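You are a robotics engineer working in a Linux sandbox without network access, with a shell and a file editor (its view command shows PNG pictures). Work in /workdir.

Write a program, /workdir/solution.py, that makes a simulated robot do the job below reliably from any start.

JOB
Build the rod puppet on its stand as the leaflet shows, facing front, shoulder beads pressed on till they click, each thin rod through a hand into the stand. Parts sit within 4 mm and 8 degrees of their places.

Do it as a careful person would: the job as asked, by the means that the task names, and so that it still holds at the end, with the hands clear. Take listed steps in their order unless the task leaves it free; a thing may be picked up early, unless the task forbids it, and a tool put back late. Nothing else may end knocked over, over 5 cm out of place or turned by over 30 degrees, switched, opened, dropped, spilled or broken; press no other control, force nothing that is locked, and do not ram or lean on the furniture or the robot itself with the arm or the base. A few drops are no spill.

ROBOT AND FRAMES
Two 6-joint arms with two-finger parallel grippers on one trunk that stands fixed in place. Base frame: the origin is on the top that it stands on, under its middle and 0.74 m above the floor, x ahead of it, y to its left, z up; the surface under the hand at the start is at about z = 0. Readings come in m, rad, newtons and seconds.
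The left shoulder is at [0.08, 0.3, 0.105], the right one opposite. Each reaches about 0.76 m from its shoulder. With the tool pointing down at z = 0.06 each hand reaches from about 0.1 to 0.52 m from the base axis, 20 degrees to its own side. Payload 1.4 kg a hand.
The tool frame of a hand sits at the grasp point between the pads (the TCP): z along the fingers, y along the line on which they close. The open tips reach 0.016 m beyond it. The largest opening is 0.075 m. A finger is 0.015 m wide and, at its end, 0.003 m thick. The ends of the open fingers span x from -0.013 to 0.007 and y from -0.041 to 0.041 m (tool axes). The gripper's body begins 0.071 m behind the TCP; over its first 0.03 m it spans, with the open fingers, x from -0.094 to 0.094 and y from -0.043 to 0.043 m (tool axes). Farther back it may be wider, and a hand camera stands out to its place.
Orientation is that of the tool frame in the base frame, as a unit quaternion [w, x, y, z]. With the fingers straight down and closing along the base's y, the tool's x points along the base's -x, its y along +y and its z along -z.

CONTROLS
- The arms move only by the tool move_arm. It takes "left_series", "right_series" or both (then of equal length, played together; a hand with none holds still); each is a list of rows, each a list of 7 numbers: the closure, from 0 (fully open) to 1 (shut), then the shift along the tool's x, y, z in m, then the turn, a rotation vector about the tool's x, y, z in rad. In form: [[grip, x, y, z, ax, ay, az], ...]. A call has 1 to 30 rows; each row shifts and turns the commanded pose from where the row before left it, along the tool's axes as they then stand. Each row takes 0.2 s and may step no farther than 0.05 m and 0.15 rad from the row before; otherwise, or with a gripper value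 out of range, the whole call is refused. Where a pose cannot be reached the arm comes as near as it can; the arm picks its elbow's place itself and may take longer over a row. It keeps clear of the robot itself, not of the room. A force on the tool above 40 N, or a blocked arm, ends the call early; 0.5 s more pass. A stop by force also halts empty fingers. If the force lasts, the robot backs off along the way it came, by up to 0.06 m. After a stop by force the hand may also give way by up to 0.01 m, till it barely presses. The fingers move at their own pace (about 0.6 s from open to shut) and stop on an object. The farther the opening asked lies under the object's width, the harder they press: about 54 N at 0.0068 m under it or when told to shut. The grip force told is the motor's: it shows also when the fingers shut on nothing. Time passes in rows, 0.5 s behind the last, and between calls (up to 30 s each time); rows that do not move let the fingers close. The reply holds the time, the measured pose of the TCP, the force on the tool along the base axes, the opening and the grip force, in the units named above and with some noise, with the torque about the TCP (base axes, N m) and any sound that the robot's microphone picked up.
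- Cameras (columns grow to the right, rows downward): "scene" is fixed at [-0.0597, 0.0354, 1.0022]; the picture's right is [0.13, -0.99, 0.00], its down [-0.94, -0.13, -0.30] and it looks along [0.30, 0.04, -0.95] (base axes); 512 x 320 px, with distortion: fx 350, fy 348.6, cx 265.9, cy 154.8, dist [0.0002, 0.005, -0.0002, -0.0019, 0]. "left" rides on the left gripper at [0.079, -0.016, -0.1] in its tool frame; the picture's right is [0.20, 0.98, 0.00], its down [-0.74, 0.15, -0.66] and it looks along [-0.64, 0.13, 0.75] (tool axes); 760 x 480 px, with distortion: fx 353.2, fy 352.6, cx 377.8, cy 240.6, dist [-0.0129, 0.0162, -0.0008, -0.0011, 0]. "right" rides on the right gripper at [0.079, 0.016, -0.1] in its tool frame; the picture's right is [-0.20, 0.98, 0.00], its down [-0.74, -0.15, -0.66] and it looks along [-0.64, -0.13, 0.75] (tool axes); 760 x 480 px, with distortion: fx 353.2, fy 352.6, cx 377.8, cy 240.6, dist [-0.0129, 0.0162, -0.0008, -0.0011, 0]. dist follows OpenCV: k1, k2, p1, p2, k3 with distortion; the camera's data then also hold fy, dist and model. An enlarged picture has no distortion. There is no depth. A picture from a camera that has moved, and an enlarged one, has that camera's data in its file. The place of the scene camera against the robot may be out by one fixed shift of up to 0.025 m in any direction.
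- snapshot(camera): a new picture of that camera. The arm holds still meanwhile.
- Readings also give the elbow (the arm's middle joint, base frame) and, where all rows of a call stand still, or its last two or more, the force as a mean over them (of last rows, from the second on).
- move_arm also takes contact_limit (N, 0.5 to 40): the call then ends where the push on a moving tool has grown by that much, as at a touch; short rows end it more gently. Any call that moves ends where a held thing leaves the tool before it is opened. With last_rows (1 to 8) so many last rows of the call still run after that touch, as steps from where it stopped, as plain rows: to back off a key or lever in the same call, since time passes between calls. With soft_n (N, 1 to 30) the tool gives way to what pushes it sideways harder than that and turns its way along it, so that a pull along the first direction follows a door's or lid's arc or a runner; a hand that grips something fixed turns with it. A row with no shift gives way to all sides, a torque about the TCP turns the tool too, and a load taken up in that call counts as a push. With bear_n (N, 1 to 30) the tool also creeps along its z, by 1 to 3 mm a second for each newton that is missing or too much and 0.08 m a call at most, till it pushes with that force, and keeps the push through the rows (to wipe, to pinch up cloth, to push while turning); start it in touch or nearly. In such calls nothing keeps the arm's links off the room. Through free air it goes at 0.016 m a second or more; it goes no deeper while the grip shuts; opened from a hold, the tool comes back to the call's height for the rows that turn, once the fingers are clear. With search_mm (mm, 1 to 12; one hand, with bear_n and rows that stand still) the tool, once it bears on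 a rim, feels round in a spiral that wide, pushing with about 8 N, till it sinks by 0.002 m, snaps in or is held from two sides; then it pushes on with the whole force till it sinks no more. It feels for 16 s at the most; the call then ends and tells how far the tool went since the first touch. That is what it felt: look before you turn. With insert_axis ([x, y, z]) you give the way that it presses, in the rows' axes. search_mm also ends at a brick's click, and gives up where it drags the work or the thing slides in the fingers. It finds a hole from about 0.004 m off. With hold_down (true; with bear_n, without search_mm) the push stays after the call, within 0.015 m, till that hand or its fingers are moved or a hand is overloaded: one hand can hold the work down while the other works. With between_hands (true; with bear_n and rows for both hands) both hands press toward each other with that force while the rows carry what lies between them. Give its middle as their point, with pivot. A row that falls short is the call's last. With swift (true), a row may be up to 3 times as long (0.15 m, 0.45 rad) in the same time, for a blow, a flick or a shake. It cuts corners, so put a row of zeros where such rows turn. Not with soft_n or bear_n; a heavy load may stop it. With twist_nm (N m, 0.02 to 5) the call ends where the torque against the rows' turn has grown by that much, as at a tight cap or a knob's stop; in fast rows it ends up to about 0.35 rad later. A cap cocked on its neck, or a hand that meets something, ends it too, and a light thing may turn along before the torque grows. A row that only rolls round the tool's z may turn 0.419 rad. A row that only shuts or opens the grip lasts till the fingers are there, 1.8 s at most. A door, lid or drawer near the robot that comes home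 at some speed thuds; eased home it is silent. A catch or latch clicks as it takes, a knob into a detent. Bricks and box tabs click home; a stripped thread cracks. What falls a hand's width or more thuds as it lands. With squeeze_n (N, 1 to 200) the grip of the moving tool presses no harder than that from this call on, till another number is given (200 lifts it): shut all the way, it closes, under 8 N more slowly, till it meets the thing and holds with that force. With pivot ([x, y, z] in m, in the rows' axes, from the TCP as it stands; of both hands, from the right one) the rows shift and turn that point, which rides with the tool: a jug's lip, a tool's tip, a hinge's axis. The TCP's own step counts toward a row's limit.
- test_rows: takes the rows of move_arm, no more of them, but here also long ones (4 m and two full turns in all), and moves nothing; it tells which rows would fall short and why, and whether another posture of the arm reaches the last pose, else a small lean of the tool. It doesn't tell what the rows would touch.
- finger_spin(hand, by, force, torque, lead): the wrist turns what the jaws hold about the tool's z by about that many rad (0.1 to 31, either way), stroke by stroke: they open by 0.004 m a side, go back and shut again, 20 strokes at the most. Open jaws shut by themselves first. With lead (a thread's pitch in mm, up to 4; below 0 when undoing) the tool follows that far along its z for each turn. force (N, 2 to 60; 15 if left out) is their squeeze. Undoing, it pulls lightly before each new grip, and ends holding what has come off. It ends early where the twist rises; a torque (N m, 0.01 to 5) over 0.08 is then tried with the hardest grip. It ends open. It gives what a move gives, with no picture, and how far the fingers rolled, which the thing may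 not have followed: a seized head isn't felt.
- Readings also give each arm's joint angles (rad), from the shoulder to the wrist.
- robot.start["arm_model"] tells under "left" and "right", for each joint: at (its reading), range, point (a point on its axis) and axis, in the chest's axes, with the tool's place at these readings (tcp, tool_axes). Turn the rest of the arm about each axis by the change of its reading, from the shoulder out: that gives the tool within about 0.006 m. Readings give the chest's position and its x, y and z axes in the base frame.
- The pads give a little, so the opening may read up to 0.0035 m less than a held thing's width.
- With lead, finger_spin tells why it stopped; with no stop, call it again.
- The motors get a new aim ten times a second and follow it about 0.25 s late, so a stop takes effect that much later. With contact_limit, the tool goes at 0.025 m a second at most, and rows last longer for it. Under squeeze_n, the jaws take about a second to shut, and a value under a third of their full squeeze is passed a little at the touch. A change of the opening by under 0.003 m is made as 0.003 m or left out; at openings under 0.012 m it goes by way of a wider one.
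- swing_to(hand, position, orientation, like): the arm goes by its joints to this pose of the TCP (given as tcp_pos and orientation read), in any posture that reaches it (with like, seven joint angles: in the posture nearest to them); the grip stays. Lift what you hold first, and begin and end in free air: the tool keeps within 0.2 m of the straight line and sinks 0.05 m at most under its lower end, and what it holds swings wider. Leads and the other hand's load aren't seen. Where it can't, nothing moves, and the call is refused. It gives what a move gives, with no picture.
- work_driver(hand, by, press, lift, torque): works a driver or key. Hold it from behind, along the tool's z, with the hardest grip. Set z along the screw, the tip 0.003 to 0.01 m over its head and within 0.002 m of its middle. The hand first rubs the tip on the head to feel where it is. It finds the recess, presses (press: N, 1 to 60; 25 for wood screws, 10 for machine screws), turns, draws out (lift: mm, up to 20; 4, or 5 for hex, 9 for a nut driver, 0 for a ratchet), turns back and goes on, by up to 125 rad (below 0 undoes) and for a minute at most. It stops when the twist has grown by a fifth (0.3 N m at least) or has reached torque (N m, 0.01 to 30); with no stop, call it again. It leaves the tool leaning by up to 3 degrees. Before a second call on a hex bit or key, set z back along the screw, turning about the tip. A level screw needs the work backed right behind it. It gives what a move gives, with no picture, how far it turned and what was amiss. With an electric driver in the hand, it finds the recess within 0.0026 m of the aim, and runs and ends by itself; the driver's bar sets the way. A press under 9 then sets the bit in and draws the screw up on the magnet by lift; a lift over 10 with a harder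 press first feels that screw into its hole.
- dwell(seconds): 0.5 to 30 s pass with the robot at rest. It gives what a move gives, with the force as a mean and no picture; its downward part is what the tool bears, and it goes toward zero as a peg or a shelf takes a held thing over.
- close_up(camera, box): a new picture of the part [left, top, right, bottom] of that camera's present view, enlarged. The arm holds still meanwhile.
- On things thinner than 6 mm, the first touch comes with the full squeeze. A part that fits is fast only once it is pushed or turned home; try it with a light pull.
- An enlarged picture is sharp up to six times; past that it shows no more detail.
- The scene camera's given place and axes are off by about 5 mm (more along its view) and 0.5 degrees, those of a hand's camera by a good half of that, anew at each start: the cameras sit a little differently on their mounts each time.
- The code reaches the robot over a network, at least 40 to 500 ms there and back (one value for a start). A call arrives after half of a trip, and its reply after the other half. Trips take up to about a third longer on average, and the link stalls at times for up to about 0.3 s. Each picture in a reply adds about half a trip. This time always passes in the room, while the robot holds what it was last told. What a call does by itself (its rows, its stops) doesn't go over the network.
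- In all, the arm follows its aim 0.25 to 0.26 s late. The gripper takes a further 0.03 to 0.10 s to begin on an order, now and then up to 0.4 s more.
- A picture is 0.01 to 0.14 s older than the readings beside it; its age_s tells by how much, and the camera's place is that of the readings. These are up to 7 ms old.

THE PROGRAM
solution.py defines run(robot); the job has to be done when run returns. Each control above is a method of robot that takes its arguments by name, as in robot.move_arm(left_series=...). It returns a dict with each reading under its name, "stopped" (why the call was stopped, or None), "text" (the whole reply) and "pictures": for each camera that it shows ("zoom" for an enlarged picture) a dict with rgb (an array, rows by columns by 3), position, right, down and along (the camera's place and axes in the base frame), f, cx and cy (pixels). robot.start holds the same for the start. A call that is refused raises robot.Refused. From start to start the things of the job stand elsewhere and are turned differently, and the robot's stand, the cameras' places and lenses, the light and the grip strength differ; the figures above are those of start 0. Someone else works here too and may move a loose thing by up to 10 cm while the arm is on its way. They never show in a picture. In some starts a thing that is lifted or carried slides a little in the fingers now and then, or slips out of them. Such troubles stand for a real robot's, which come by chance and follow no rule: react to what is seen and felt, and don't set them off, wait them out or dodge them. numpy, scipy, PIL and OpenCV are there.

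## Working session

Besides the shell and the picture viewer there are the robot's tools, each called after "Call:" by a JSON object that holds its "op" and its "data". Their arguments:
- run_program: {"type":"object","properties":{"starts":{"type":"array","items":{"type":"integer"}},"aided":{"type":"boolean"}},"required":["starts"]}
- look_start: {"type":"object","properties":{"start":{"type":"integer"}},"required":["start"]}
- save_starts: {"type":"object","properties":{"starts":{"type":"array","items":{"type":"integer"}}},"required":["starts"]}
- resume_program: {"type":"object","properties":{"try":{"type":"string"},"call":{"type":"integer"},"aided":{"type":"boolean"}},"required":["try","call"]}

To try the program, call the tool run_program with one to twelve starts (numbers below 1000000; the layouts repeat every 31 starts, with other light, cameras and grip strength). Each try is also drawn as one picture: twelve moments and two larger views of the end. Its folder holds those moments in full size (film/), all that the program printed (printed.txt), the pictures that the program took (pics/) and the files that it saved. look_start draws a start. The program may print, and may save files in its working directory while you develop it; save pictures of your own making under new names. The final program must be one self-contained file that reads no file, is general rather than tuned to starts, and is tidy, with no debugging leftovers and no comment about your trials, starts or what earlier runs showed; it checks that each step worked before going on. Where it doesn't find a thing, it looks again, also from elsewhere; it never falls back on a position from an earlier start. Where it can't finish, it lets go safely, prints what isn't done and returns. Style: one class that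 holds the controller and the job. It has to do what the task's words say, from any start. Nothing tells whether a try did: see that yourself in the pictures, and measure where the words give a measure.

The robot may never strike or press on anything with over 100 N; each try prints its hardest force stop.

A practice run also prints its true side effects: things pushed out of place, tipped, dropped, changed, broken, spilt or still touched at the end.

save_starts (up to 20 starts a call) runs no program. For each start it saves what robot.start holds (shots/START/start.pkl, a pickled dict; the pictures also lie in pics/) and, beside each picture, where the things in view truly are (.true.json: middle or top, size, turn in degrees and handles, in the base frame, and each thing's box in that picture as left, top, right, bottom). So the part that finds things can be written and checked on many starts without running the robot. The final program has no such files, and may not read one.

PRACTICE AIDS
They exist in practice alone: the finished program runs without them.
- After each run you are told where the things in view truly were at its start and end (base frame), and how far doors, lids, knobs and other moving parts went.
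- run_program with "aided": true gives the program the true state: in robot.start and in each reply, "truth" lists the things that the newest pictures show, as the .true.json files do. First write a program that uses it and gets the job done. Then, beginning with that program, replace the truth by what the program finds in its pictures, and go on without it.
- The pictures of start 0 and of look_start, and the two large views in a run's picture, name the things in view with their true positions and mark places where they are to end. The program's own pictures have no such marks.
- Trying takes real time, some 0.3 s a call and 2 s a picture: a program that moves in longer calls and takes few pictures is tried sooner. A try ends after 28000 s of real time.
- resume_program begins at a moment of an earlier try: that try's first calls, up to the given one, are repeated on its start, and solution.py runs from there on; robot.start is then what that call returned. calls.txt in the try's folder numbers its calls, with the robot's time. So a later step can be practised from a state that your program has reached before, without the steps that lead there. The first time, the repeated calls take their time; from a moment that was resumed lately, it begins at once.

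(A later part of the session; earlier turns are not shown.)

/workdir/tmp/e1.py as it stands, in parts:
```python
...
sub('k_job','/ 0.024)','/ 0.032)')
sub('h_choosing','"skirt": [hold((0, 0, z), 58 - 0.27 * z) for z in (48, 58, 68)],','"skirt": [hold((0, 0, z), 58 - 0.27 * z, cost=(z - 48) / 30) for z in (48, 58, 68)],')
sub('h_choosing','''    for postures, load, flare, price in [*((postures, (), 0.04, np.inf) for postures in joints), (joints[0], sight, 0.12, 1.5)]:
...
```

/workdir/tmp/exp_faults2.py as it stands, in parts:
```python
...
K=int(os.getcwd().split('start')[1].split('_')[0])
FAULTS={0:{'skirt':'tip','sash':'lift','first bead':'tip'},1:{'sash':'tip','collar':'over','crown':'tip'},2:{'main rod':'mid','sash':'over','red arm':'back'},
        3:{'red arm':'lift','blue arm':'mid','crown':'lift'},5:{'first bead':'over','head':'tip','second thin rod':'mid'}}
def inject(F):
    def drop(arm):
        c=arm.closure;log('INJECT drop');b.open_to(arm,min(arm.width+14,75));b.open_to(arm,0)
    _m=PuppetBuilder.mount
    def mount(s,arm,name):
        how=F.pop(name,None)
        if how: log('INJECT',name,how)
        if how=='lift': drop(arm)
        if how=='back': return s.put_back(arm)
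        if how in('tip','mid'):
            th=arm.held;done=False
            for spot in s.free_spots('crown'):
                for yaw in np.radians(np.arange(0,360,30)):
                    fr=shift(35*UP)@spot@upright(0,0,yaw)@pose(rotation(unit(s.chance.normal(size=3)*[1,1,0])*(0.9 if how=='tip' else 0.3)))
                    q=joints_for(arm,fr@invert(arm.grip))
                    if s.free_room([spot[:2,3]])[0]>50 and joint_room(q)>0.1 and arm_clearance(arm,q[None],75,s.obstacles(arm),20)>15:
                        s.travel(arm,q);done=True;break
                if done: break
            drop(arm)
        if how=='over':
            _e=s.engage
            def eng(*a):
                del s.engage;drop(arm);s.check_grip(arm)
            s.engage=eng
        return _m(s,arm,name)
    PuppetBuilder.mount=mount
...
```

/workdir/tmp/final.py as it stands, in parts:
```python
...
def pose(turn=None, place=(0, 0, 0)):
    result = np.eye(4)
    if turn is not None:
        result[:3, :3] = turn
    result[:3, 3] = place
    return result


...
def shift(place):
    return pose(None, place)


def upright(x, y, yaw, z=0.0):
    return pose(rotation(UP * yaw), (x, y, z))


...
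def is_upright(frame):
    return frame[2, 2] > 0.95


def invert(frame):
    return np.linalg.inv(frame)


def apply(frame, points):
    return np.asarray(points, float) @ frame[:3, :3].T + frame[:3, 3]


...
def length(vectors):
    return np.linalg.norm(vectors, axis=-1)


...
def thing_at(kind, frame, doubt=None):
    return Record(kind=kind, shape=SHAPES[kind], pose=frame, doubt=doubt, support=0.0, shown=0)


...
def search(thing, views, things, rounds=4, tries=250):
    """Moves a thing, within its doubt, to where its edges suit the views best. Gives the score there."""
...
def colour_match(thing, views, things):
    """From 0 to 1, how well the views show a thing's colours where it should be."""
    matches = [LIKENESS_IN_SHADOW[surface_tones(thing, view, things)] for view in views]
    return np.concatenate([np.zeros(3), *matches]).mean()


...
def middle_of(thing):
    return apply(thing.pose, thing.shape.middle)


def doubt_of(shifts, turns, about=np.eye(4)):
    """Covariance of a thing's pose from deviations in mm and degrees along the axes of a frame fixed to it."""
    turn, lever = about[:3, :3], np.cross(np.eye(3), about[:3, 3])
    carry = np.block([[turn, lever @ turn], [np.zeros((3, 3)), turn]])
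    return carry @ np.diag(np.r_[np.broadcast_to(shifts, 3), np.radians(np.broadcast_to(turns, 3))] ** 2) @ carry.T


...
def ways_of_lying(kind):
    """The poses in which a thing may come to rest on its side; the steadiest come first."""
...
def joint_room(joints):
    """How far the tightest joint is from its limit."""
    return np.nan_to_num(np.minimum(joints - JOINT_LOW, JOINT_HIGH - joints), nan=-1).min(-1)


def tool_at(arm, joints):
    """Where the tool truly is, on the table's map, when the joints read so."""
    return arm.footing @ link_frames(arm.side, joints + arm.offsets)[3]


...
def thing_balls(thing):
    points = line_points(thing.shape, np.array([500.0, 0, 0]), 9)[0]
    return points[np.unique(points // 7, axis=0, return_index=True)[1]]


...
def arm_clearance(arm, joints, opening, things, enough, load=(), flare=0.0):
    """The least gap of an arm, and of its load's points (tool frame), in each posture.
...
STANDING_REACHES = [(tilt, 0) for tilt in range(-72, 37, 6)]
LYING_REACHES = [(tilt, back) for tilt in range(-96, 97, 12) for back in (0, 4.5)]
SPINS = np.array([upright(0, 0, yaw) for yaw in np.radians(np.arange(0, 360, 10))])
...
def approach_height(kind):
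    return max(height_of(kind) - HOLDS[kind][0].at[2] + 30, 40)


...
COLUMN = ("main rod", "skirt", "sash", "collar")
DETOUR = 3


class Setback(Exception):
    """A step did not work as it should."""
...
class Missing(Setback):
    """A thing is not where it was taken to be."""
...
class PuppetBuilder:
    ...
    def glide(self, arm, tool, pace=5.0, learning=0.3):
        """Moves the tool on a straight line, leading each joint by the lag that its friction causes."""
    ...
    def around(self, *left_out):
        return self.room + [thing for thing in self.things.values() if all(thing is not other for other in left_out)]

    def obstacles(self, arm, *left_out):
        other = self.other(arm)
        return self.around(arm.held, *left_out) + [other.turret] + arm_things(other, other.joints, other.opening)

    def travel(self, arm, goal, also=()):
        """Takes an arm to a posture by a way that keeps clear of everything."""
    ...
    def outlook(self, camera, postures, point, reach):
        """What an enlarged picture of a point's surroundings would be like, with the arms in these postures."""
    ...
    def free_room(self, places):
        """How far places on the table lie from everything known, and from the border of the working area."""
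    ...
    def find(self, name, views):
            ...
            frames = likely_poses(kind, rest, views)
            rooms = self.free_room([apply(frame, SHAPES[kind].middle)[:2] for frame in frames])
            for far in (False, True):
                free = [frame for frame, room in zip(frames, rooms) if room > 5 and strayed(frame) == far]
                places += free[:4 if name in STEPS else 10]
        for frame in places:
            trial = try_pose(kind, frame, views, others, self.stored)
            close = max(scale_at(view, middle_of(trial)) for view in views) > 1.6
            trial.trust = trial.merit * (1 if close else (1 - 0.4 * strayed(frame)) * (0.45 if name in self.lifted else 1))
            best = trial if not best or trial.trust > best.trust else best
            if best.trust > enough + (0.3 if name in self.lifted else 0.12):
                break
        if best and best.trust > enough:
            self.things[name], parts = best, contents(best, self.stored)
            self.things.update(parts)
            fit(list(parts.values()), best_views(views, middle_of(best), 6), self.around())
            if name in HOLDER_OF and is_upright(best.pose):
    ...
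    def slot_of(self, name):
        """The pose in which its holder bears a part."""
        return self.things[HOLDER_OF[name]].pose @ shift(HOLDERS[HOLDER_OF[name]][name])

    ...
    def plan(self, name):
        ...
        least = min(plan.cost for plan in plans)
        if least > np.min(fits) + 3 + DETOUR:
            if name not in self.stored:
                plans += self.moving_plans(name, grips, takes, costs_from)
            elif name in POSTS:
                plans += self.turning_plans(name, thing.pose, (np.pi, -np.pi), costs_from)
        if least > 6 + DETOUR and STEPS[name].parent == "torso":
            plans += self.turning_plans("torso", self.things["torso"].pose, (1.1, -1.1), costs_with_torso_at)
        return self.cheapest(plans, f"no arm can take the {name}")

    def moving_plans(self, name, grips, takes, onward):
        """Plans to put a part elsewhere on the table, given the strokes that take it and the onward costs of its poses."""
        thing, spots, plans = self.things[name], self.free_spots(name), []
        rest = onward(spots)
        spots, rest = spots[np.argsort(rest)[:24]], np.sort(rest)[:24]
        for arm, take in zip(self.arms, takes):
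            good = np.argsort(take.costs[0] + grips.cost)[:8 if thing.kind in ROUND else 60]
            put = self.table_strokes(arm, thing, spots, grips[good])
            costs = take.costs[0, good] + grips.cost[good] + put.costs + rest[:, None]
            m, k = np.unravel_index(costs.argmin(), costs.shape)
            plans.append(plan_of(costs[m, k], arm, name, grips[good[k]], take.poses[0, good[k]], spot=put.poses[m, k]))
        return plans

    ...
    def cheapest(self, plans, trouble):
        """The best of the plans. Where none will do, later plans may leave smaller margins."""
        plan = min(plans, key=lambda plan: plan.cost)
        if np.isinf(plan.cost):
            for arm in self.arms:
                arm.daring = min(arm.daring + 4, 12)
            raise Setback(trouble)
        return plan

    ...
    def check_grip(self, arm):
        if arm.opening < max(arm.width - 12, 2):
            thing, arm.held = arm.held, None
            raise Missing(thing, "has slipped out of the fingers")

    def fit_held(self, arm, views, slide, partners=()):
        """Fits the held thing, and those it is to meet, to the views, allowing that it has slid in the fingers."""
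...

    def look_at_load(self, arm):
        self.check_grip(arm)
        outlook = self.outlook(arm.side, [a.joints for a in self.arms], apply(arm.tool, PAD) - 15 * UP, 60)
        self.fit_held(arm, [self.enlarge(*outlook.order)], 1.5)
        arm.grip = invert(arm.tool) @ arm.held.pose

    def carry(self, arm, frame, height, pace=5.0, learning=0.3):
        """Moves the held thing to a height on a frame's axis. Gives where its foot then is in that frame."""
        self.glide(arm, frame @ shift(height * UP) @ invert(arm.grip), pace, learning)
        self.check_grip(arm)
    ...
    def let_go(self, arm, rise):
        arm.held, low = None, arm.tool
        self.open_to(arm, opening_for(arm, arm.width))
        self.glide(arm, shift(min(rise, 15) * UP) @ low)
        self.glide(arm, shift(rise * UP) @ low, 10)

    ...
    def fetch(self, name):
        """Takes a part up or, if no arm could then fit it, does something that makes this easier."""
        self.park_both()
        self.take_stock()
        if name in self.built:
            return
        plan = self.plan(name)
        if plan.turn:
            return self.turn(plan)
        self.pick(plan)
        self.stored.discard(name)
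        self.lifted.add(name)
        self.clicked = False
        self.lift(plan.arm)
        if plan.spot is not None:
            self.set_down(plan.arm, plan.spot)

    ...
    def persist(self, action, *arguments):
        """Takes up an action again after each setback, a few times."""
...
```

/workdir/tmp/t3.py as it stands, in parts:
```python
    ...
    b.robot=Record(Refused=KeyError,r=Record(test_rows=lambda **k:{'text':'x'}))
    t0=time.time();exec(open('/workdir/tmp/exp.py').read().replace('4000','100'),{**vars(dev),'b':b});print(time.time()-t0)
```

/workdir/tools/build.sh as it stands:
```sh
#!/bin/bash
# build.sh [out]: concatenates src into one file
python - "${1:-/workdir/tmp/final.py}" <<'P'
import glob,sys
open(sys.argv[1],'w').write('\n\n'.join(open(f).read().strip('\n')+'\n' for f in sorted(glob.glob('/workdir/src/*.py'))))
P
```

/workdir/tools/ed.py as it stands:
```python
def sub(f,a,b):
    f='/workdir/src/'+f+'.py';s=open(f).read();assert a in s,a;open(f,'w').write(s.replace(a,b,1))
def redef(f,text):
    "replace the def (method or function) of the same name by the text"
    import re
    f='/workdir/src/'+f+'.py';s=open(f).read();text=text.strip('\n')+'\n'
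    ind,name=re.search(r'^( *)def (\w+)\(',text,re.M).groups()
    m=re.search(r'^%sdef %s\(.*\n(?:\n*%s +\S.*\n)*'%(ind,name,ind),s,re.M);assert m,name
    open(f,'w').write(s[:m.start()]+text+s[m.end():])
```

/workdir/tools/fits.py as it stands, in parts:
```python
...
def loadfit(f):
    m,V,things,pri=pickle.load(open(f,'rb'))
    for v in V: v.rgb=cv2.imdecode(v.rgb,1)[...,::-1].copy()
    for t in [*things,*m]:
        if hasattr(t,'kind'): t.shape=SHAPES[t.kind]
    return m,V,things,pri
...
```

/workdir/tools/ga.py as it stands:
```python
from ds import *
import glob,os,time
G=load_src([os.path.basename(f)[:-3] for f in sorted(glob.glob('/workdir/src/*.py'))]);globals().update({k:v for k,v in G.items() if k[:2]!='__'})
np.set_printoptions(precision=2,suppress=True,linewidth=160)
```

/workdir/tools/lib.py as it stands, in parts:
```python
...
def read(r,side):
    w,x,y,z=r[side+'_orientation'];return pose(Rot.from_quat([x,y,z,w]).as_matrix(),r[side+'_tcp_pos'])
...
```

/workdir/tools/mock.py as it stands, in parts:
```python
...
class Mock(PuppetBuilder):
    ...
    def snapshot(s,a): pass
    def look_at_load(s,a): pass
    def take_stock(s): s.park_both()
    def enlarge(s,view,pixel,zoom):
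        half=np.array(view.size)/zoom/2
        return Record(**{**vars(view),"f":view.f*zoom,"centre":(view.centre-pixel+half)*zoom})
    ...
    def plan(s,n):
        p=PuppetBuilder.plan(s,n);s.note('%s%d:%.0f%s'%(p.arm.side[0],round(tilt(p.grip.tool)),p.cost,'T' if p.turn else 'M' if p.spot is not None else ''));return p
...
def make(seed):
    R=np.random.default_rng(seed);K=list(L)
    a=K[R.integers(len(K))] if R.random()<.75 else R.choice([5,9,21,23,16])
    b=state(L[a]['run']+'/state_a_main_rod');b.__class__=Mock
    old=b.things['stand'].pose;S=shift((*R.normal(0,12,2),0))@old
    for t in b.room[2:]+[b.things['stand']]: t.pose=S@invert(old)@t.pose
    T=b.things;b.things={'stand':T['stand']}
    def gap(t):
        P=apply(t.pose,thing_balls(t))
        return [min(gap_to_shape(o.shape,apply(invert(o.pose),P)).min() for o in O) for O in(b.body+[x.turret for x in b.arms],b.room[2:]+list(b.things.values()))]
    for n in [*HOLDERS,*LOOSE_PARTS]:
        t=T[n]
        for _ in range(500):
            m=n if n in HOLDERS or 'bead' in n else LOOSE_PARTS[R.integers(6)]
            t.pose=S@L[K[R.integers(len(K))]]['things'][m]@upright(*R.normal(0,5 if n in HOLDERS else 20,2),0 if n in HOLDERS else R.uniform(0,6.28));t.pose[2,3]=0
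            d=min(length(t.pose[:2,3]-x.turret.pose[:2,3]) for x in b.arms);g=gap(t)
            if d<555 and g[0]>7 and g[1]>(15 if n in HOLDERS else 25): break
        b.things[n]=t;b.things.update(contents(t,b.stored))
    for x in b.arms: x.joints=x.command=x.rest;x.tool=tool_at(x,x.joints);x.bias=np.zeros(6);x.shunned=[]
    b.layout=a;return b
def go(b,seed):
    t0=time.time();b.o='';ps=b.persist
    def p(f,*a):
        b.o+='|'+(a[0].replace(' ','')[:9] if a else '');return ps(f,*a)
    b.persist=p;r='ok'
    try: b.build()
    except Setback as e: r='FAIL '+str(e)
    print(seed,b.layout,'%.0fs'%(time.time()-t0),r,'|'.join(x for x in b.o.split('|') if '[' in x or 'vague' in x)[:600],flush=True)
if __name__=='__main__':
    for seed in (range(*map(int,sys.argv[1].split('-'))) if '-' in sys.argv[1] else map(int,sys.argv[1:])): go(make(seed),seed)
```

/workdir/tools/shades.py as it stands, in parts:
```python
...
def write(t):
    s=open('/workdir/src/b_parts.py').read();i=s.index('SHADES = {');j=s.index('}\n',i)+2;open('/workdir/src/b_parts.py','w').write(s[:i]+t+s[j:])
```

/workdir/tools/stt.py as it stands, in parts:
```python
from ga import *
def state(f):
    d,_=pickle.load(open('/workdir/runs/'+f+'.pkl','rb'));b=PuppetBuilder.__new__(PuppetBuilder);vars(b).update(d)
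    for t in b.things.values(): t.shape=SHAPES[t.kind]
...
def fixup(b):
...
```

View /workdir/tmp/m.jpg

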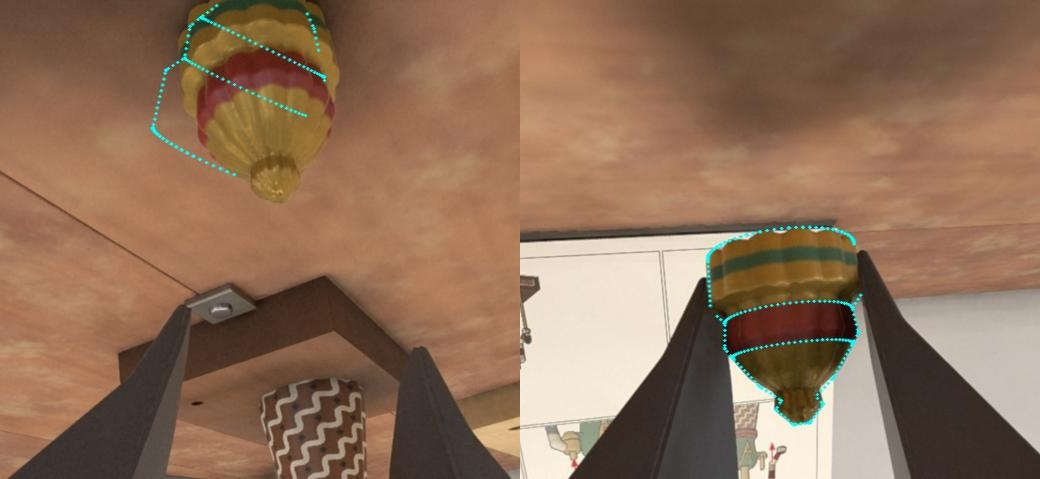

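```bash
cd /workdir/tools; export OPENBLAS_NUM_THREADS=1; cat fits.py; cat ../src/c_fitting.py | sed -n 60,210p
```

```text
from ga import *
def loadfit(f):
    m,V,things,pri=pickle.load(open(f,'rb'))
    for v in V: v.rgb=cv2.imdecode(v.rgb,1)[...,::-1].copy()
    for t in [*things,*m]:
        if hasattr(t,'kind'): t.shape=SHAPES[t.kind]
    return m,V,things,pri
def draw(things,w,others,size=380):
    E=[visible_edges(t,w,[o for o in others+w.robot if o is not t]) for t in things];P=project(w,E[-1].points)
    if len(P)<3: return np.zeros((size,size,3),np.uint8)
    m=(P.min(0)+P.max(0))/2;k=size/(np.ptp(P,axis=0).max()*1.25+8);A=np.array([[k,0,size/2-k*m[0]],[0,k,size/2-k*m[1]]])
    im=cv2.warpAffine(w.rgb,A,(size,size),flags=cv2.INTER_CUBIC);im=(255*(im/255)**0.75).astype(np.uint8)
    for e in E:
        for p in project(w,e.points)@A[:,:2].T+A[:,2]: cv2.circle(im,(int(p[0]*16),int(p[1]*16)),14,(0,255,255),-1,cv2.LINE_AA,4)
    return im
    moves = np.concatenate([np.broadcast_to(axes[:, None], (3, *points.shape)),
                            np.cross(axes[:, None], points - thing.pose[:3, 3])])
    pixels = project(view, points)
    along = unit(project(view, points + 0.01 * unit(np.cross(normals, points - view.pose[:3, 3]))) - pixels)
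    across = along[:, ::-1] * [1, -1]
    scale = ((project(view, points + 0.01 * normals) - pixels) * across).sum(1) / 0.01
    return Record(points=points, normals=normals, colours=edges.colours[:, chosen], pixels=pixels, moves=moves,
                  across=across * np.sign(scale)[:, None], scale=np.abs(scale),
                  flow=(project(view, points + 1e-4 * moves) - pixels) / 1e-4)


def search(thing, views, things, rounds=4, tries=250):
    """Moves a thing, within its doubt, to where its edges suit the views best. Gives the score there."""
    shown = [(view, edges) for view in views if (edges := expected_edges(thing, view, things, 70))]
    if not shown:
        return 0.0
    chance = np.random.default_rng(0)
    root = np.linalg.cholesky(thing.doubt)
    best, spread, score = np.zeros(6), 1.3 * np.eye(6), 0.0
    for _ in range(rounds):
        guesses = best + chance.normal(size=(tries, 6)) @ spread.T * np.linspace(0, 1.2, tries)[:, None] ** 0.5
        scores = -0.002 * (guesses ** 2).sum(1)
        for view, edges in shown:
            blur = np.sqrt(np.mean(np.tensordot((root @ spread).T, edges.flow, 1) ** 2) * 6)
            reach = np.maximum(np.clip(0.5 * blur, 0.5 * edges.scale, thing.shape.radius / 14 * edges.scale), 1.8)
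            pixels = edges.pixels + np.tensordot(guesses @ root.T, edges.flow, 1)
            scores += edge_scores(view, edges, pixels, reach[:, None]).sum(1) / sum(len(e.points) for _, e in shown)
        elite = guesses[np.argsort(-scores)[:tries // 14]]
        best, score = elite[0], scores.max()
        spread = np.linalg.cholesky(0.35 * np.cov(elite.T) + 0.05 * spread @ spread.T)
    thing.pose = thing.pose @ from_step(root @ best)
    return score


def measure_edges(view, edges, reach):
    """How far each edge truly lies from where it is expected (mm), and how clear it is."""
    span = np.maximum(reach * edges.scale, 1.5)
    offsets = np.linspace(-1.3, 1.3, 23)[:, None] * span
    pixels = edges.pixels + offsets[..., None] * edges.across
    stride = np.maximum(0.12 * span, 1)[:, None] * edges.across
    slope = length(sum(sample(view.rgb, pixels + aside + stride).astype(float) - sample(view.rgb, pixels + aside - stride)
                       for aside in np.multiply.outer([-1.5, 0, 1.5], edges.across[:, ::-1] * [1, -1])))
    before, here, after = slope[:-2], slope[1:-1], slope[2:]
    clear = edge_scores(view, edges, pixels[1:-1], np.maximum(0.6 * edges.scale, 2)[:, None])
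    clear *= (here >= before) & (here > after)
    peak = np.argmax(clear * np.sqrt(here) * np.exp(-0.5 * (offsets[1:-1] / span) ** 2), 0), np.arange(len(span))
    between = (after[peak] - before[peak]) / np.maximum(2 * (2 * here[peak] - before[peak] - after[peak]), 1e-6)
    found = offsets[1:-1][peak] + np.clip(between, -0.5, 0.5) * (offsets[1] - offsets[0])
    faint = np.clip(0.14 * length(sample(view.rgb, edges.pixels[None])[0].astype(float)), 9, 20)
    return found / edges.scale, clear[peak] * np.minimum(here[peak] / faint, 1)


def refine(movers, views, things, priors):
    """Fits several things to the edges in several views at once, allowing for a small error of each view.

    Sets each thing's pose, doubt and support (how much of its outline the pictures bear out)."""
    count = 6 * len(movers)
    size = count + len(views) * (3 + len(movers))
    errors = np.zeros(size - count)
    for reach in (1.8, 1.0, 0.6):
        rows, gaps, weights, noises, tally = [], [], [], [], np.zeros((len(movers), 2))
        for (v, view), (m, thing) in itertools.product(enumerate(views), enumerate(movers)):
            edges = expected_edges(thing, view, things, 260)
            if not edges:
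                continue
            row, first = np.zeros((len(edges.points), size)), count + v * (3 + len(movers))
            row[:, 6 * m:6 * m + 6] = (edges.moves * edges.normals).sum(2).T
            row[:, first:first + 3] = edges.normals * view.error
            outward = ((edges.points - edges.points.mean(0)) * edges.normals).sum(1)
            noise = np.hypot(0.15, 0.25 / edges.scale)
            row[:, first + 3 + m] = 0.6 * noise * outward / (np.abs(outward).mean() + 0.1)
            known = row[:, count:] @ errors
            edges.pixels = edges.pixels + (known * edges.scale)[:, None] * edges.across
            gap, clear = measure_edges(view, edges, reach)
            tally[m] += clear.sum(), len(clear)
            rows.append(row), gaps.append(gap + known), noises.append(noise)
            weights.append(clear ** 2 * min(1, 50 / len(clear)) / noise ** 2)
        for thing, (borne, expected) in zip(movers, tally):
            thing.support, thing.shown = borne / max(expected, 12), int(expected)
        if not rows:
            return
        rows, gaps, weights, noises = map(np.concatenate, (rows, gaps, weights, noises))
        belief, start, step = np.eye(size), np.zeros(size), np.r_[np.zeros(count), errors]
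        for m, (thing, (prior, doubt)) in enumerate(zip(movers, priors)):
            belief[6 * m:6 * m + 6, 6 * m:6 * m + 6] = np.linalg.inv(doubt)
            start[6 * m:6 * m + 6] = to_step(invert(thing.pose) @ prior)
        for width in np.geomspace(4 * reach, 1.3, 6):
            weighted = rows.T * weights / (1 + ((gaps - rows @ step) / (width * noises)) ** 2 / 2) ** 2
            doubt = np.linalg.inv(belief + weighted @ rows)
            step = doubt @ (belief @ start + weighted @ gaps)
        errors = step[count:]
        for m, thing in enumerate(movers):
            thing.pose = thing.pose @ from_step(step[6 * m:6 * m + 6])
            thing.doubt = doubt[6 * m:6 * m + 6, 6 * m:6 * m + 6]


def fit(movers, views, things):
    priors = [(thing.pose, thing.doubt) for thing in movers]
    for thing in movers:
        search(thing, views, things, 5, 600)
    refine(movers, views, things, priors)


def align(view, known, things):
    """Shifts a view sideways until some things of known pose suit it."""
    shown = [edges for thing in known if (edges := expected_edges(thing, view, things, 80))]
    best, count = np.zeros(3), sum(len(edges.points) for edges in shown) + 10
    for stride, steps in ((0.9, 17), (0.25, 6)):
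        shifts = best + stride * np.array(list(itertools.product(range(-steps, steps + 1), repeat=2))) @ view.pose[:3, :2].T
        scores = -0.016 * length(shifts)
        for edges in shown:
            reach = np.maximum(0.8 * stride * edges.scale, 1.8)[:, None]
            scores += edge_scores(view, edges, project(view, edges.points + shifts[:, None]), reach).sum(1) / count
        best = shifts[scores.argmax()]
    view.pose = shift(-best) @ view.pose


def surface_tones(thing, view, things):
    """The colours that a view should show at some points of a thing, and the cells of the tones that it has there."""
    points = apply(thing.pose, line_points(thing.shape, np.array([500.0, 0, 0]), 5)[0])
    points = points[::len(points) // 150 + 1]
    points = points + 2 * unit(middle_of(thing) - points)
    pixels, eye = project(view, points), view.pose[:3, 3]
    _, colours, index = hit_things([thing, *things, *view.robot], eye, unit(points - eye))
    shown = (index == 0) & inside(view, pixels)
    return colours[shown], tone_cells(tones(view, pixels[None]))[0, shown]


def colour_match(thing, views, things):
    """From 0 to 1, how well the views show a thing's colours where it should be."""
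    matches = [LIKENESS_IN_SHADOW[surface_tones(thing, view, things)] for view in views]
    return np.concatenate([np.zeros(3), *matches]).mean()


def bare_share(thing, view, things):
    """From 0 to 1, how much bare table a view shows where a thing should be."""
    colours, cells = surface_tones(thing, view, things)
    return np.sum(LIKENESS[TABLE, cells] > LIKENESS_IN_SHADOW[colours, cells] + 0.1) / (len(cells) + 10)


def middle_of(thing):
    return apply(thing.pose, thing.shape.middle)


def doubt_of(shifts, turns, about=np.eye(4)):
    """Covariance of a thing's pose from deviations in mm and degrees along the axes of a frame fixed to it."""
    turn, lever = about[:3, :3], np.cross(np.eye(3), about[:3, 3])
    carry = np.block([[turn, lever @ turn], [np.zeros((3, 3)), turn]])
    return carry @ np.diag(np.r_[np.broadcast_to(shifts, 3), np.radians(np.broadcast_to(turns, 3))] ** 2) @ carry.T
```

```bash
cd /workdir/tools; export OPENBLAS_NUM_THREADS=1; cat > ../tmp/a.py <<'P'
import sys;sys.path.insert(0,'/workdir/tools')
from fits import *
import re
for R in sorted(glob.glob('/workdir/runs/027*')):
    T=open(R+'/log.txt').read();o=R[-8:]
    for n,h in HOLDER_OF.items():
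        m=re.search('STEP a %s.*?picked.*?\n *(\\d+) '%n,T,re.S)
        if not m: continue
        f=glob.glob(R+'/fits/%04d_*'%int(m[1]))
        if not f: continue
        M,V,things,pri=loadfit(f[0]);H=[t for t in things if getattr(t,'kind','')==h][0];part=M[0];others=[t for t in things if t is not H]
        slot=np.array(HOLDERS[h][n]);up=part.pose[:3,3]-apply(H.pose,slot);r=[]
        if up[2]<20: continue
        for fr,tip in((H.pose,.05),(shift(up)@H.pose,3)):
            s=thing_at(h,fr,doubt_of(2,(tip,tip,3),shift(slot)));fit([s],V,others);r+=[100*s.support*colour_match(s,V,others),s.shown]
        o+=' | %s %d/%d %d/%d'%(n[:4],*r)
    print(o,flush=True)
P
python ../tmp/a.py; cat ../tmp/mock1.txt
```

```text
_start62 | main 0/0 0/0 | firs 0/0 0/0 | seco 0/0 13/25 | red  62/141 18/188 | blue 58/234 15/240
_start63 | main 56/32 16/58 | red  64/136 16/129 | blue 62/260 15/217
_start64 | main 42/17 7/39 | firs 0/0 19/99 | seco 0/0 2/12 | red  49/42 7/140
_start66 | main 0/0 19/23 | firs 0/0 13/49 | seco 0/0 10/24 | red  62/140 16/150 | blue 68/260 24/186
_start67 | main 0/0 12/47 | firs 0/0 7/47 | seco 0/0 0/12 | red  47/62 12/211 | blue 65/136 18/248
_start68 | main 0/0 0/0 | firs 0/0 0/0 | seco 0/0 14/25 | red  55/188 15/208 | blue 55/241 17/240
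_start69 | main 0/0 0/0 | firs 0/0 0/0 | seco 0/0 3/13 | red  56/145 16/149 | blue 66/260 26/236
_start70 | main 0/0 0/0 | firs 0/0 0/0 | seco 54/45 16/167 | red  45/117 13/173 | blue 60/232 11/226
_start71 | main 39/16 15/92 | red  60/121 10/143 | blue 20/123 59/133
_start85 | main 32/13 16/60 | firs 44/40 5/88 | seco 0/0 0/0 | red  58/126 19/157 | blue 57/169 10/165
_start87 | main 0/0 28/14 | firs 0/0 10/25 | seco 0/0 0/7 | red  56/165 15/147
_start96 | main 0/0 19/15 | firs 0/0 11/50 | seco 0/0 21/66 | red  49/148 11/260 | blue 47/154 23/137
```

```bash
cd /workdir/tools; export OPENBLAS_NUM_THREADS=1; python - <<'P'
from ed import *
redef('k_job','''
    def lift(self, arm, name):
        """Lifts the part just taken. If its holder has jammed on it and comes along, both go down again."""
        low, height, stored = arm.tool, approach_height(arm.held.kind), name in self.stored
        self.stored, self.lifted, self.clicked = self.stored - {name}, self.lifted | {name}, False
        for rise in (12, 24, height):
            self.glide(arm, shift(rise * UP) @ low, learning=0)
        self.check_grip(arm)
        if stored and self.holder_follows(arm, name):
            self.glide(arm, low, 3, 0)
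            self.stored.add(name)
            self.let_go(arm, height)
            raise Setback(f"the {name} sticks in its holder")

    def holder_follows(self, arm, name):
        """Whether the hand's camera shows the held part's holder hanging from it rather than resting on the table."""
        holder, views, merits = self.things[HOLDER_OF[name]], [self.view_load(arm)], []
        others, slot = self.around(holder), self.slot_of(name)
        for rise, tip in ((np.zeros(3), 0.05), ((arm.held.pose - slot)[:3, 3], 3)):
            seen = thing_at(holder.kind, shift(rise) @ holder.pose, doubt_of(2, (tip, tip, 3), invert(holder.pose) @ slot))
            fit([seen], views, others)
            merits.append(seen.support * colour_match(seen, views, others))
        return merits[1] > max(merits[0], 0.37)
''')
redef('k_job','''
    def look_at_load(self, arm):
        self.check_grip(arm)
        self.fit_held(arm, [self.view_load(arm)], 1.5)
        arm.grip = invert(arm.tool) @ arm.held.pose

    def view_load(self, arm):
        return self.enlarge(*self.outlook(arm.side, [a.joints for a in self.arms], apply(arm.tool, PAD) - 15 * UP, 60).order)
''')
sub('k_job','''        self.stored.discard(name)
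        self.lifted.add(name)
        self.clicked = False
        self.lift(plan.arm)''','''        self.lift(plan.arm, name)''')
sub('k_job','(0.45 if name in self.lifted else 1)','(0.3 if name in self.lifted else 1)')
sub('k_job','''        return self.cheapest(plans, f"no arm can take the {name}")''','''        if self.arms[0].daring == MOST_DARING and all(np.isinf(plan.cost) for plan in plans):
            raise Missing(thing, "cannot be taken where it seems to be")
        return self.cheapest(plans, f"no arm can take the {name}")''')
sub('k_job','min(arm.daring + 4, 12)','min(arm.daring + 4, MOST_DARING)')
sub('k_job','DETOUR = 3\n','DETOUR = 3\nMOST_DARING = 12\n')
P
sed -i 's/    def look_at_load(s,a): pass/&\n    def holder_follows(s,*a): pass\n    def forget(s,t): raise SystemError/' mock.py
sed -i "s/    except Setback as e: r='FAIL '+str(e)/    except (Setback,SystemError) as e: r='FAIL '+str(e)/" mock.py
cat > mlying.py <<'P'
"mock: can a part that lies near its place be fitted? mlying.py count name..."
from mock import *
RUNS=[r.split('/')[-1] for r in sorted(glob.glob('/workdir/runs/02[67]_*')) if os.path.exists(r+'/state_a_second_thin_rod.pkl')]
def case(name,seed):
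    R=np.random.default_rng(seed);r=RUNS[R.integers(len(RUNS))];b=state(r+'/state_a_'+name.replace(' ','_'));b.__class__=Mock;b.o=''
    for x in b.arms: x.joints=x.command=x.rest;x.tool=tool_at(x,x.joints);x.bias=np.zeros(6);x.shunned=[];x.daring=0
    t=b.things.pop(name);W=ways_of_lying(t.kind);k=R.integers(len(W));p0=t.pose[:2,3]
    while 1:
        t.pose=upright(*(p0+R.normal(0,80,2)),R.uniform(0,6.28))@W[k]
        if b.free_room(apply(t.pose,thing_balls(t))[:,:2]).min()>3: break
    b.things[name]=t;b.stored.discard(name);b.lifted.add(name);b.k=k;return b
if __name__=='__main__':
  for name in sys.argv[2:]:
    for seed in range(int(sys.argv[1])):
        b=case(name,seed);t0=time.time();m=middle_of(b.things[name]);d=[round(length(m[:2]-x.turret.pose[:2,3])) for x in b.arms]
        try: b.persist(b.add_part,name);r='ok'
        except (Setback,SystemError) as e: r='FAIL'
        print(name,seed,b.k,d,'%ds'%(time.time()-t0),r,b.o.replace('[no arm can take '+name[:6]+']','-')[:110],flush=True)
P
timeout 570 python mlying.py 6 crown head skirt torso; cat ../tmp/mock1.txt
```

```text
crown 0 0 [376, 229] 27s ok  - - - l-84:29M r72:8
crown 1 0 [354, 663] 14s FAIL  - - - [crown cannot be taken ]
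crown 2 0 [460, 881] 14s FAIL  - - - [crown cannot be taken ]
crown 3 0 [349, 874] 8s ok  l72:10
crown 4 0 [258, 759] 15s FAIL  - - - [crown cannot be taken ]
crown 5 0 [225, 441] 10s ok  l84:17M r-84:8
head 0 2 [305, 419] 49s FAIL  - - - [head cannot be taken w]
head 1 2 [451, 730] 8s ok  l-60:6
head 2 1 [197, 486] 10s ok  l48:10M l-48:4
head 3 0 [189, 503] 30s ok  - l48:18M l-48:5
head 4 3 [398, 839] 8s ok  l48:10M l-42:5
head 5 3 [237, 535] 8s ok  l-84:16
skirt 0 0 [565, 102] 66s FAIL  - - - [skirt cannot be taken ]
skirt 1 0 [210, 736] 14s ok  l-84:14M l-72:7
skirt 2 0 [295, 550] 12s ok  l-84:15M l-72:7
skirt 3 0 [121, 555] 55s ok  - r60:16M l-72:7
skirt 4 0 [308, 600] 15s ok  l-84:15M l-72:7
skirt 5 0 [248, 369] 13s ok  l72:13M l-72:7
torso 0 1 [162, 444] 44s ok  - - r-84:32
torso 1 1 [588, 882] 9s ok  l48:14M l-48:7
torso 2 0 [120, 705] 8s ok  l-60:17
torso 3 0 [135, 722] 29s ok  - l84:42
torso 4 1 [526, 976] 9s ok  l48:14M l-42:7
torso 5 1 [192, 602] 36s ok  - l72:37
2 3 61s ok 
3 5 69s ok 
4 16 64s ok 
5 5 70s ok 
6 8 55s ok 
7 19 47s ok 
8 10 54s ok 
9 16 75s ok 
10 9 80s ok 
```

```bash
cd /workdir/tools; export OPENBLAS_NUM_THREADS=1; python - <<'P'
from ed import *
sub('h_choosing','range(-96, 97, 12) for back','(-132, -114, *range(-96, 97, 12), 114, 132) for back')
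sub('k_job','''        spots, rest = spots[np.argsort(rest)[:24]], np.sort(rest)[:24]
''','''        best = [m for standing in (True, False) for m in [m for m in np.argsort(rest) if is_upright(spots[m]) == standing][:24]]
        spots, rest = spots[best], rest[best]
''')
P
timeout 575 python mlying.py 6 crown "first bead" "main rod" "first thin rod" "red arm"
```

```text
crown 0 0 [376, 229] 20s ok  - - - l-84:29M r-84:8
crown 1 0 [354, 663] 4s ok  l-48:19M l-84:9
crown 2 0 [460, 881] 5s ok  l-48:21M l-84:9
crown 3 0 [349, 874] 7s ok  l72:10
crown 4 0 [258, 759] 4s ok  l-66:17M l-84:8
crown 5 0 [225, 441] 4s ok  l84:17M l-84:9
first bead 0 1 [878, 460] 74s FAIL  - - - [bead cannot be taken w]
first bead 1 1 [704, 198] 65s FAIL  - - - [bead cannot be taken w]
first bead 2 0 [609, 177] 9s ok  r-84:22M l-36:5
first bead 3 0 [596, 186] 9s ok  r72:24M l-36:5
first bead 4 2 [595, 227] 4s ok  r-48:10
first bead 5 2 [856, 373] 1s ok  r-36:7
main rod 0 0 [663, 374] 12s FAIL  - - - [main rod cannot be tak]
main rod 1 0 [544, 243] 2s ok  r60:15
main rod 2 0 [545, 386] 17s ok  r84:23 [main rod cannot be fit]
main rod 3 0 [540, 538] 12s ok  - - - r-84:21
main rod 4 0 [491, 463] 9s ok  - - l-84:20
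main rod 5 0 [718, 601] 13s FAIL  - - - [main rod cannot be tak]
first thin rod 0 0 [632, 332] 4s ok  r84:30M l-72:16
first thin rod 1 0 [610, 158] 4s ok  r-84:18
first thin rod 2 0 [566, 317] 24s ok  r72:19
first thin rod 3 0 [547, 247] 4s ok  r60:25M l60:14
first thin rod 4 0 [533, 409] 10s ok  r-84:24
first thin rod 5 0 [763, 580] 2s ok  r48:18
red arm 0 2 [814, 256] 79s FAIL  - - - [red arm cannot be take]
red arm 1 2 [416, 295] 70s FAIL  - - - [red arm cannot be take]
red arm 2 1 [435, 288] 1s ok  l-72:7
red arm 3 0 [310, 388] 13s ok  r-42:23T l-72:18
red arm 4 3 [279, 354] 66s FAIL  - - - [red arm cannot be take]
```

```bash
cd /workdir; pkill -f mlying; python - <<'P'
s=open('tmp/exp_faults2.py').read()
a=s.index('FAULTS={');b=s.index('def inject')
s=s[:a]+'''FAULTS={0:{'skirt':'tip','collar':'high','head':'tip','crown':'high'},1:{'sash':'high','torso':'high','head':'high','crown':'tip'},2:{'skirt':'high','torso':'tip','head':'high','crown':'tip'},
3:{'main rod':'lift','second bead':'high','head':'tip','crown':'high'},4:{'skirt':'high','first bead':'lift','head':'high','crown':'high','first thin rod':'lift'},5:{'skirt':'tip','collar':'tip','head':'high','crown':'tip'},
6:{'sash':'high','torso':'high','first bead':'tip','head':'high','second thin rod':'high'},7:{'skirt':'high','red arm':'lift','head':'tip','crown':'tip'},8:{'torso':'high','blue arm':'high','crown':'high'},
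9:{'collar':'high','head':'high','crown':'high','first thin rod':'high'},10:{'skirt':'tip','second bead':'high','head':'tip','crown':'high'},11:{'skirt':'high','torso':'lift','head':'high','crown':'tip','second thin rod':'lift'}}
'''+s[b:]
s=s.replace("        if how=='back'","""        if how=='high':
            for _ in range(500):
                q=arm.joints+s.chance.normal(size=6)*[.05,.1,.3,.2,.15,.15];d=(tool_at(arm,q)-arm.tool)[:3,3]
                if 60<d[2]<160 and length(d[:2])<60 and joint_room(q)>0.05 and arm_clearance(arm,q[None],75,s.obstacles(arm),20)>15:
                    s.travel(arm,q);break
            drop(arm)
        if how=='back'""")
open('tmp/exp.py','w').write(s)
P
cd tools; python undef.py; cp -r ../src ../tmp/src_028; cat ../tmp/mock1.txt | grep -v "ok $"; wc -l ../tmp/mock1.txt
```

```text
self attrs unknown set() lines 2425 longest 150
17 5 71s ok crown [no arm can take crown] [no arm can take crown] l30:13M r-42:5
26 9 104s FAIL no arm can take the sash sash [no arm can take sash] [no arm can take sash] [no arm can take sash] [no arm can take sash] [no arm can take sash] [no arm can take sash] [no arm can take sash] [no arm can take sash] [no arm can take sash] [no arm can take sash] [no arm can take sash]
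25 ../tmp/mock1.txt
```

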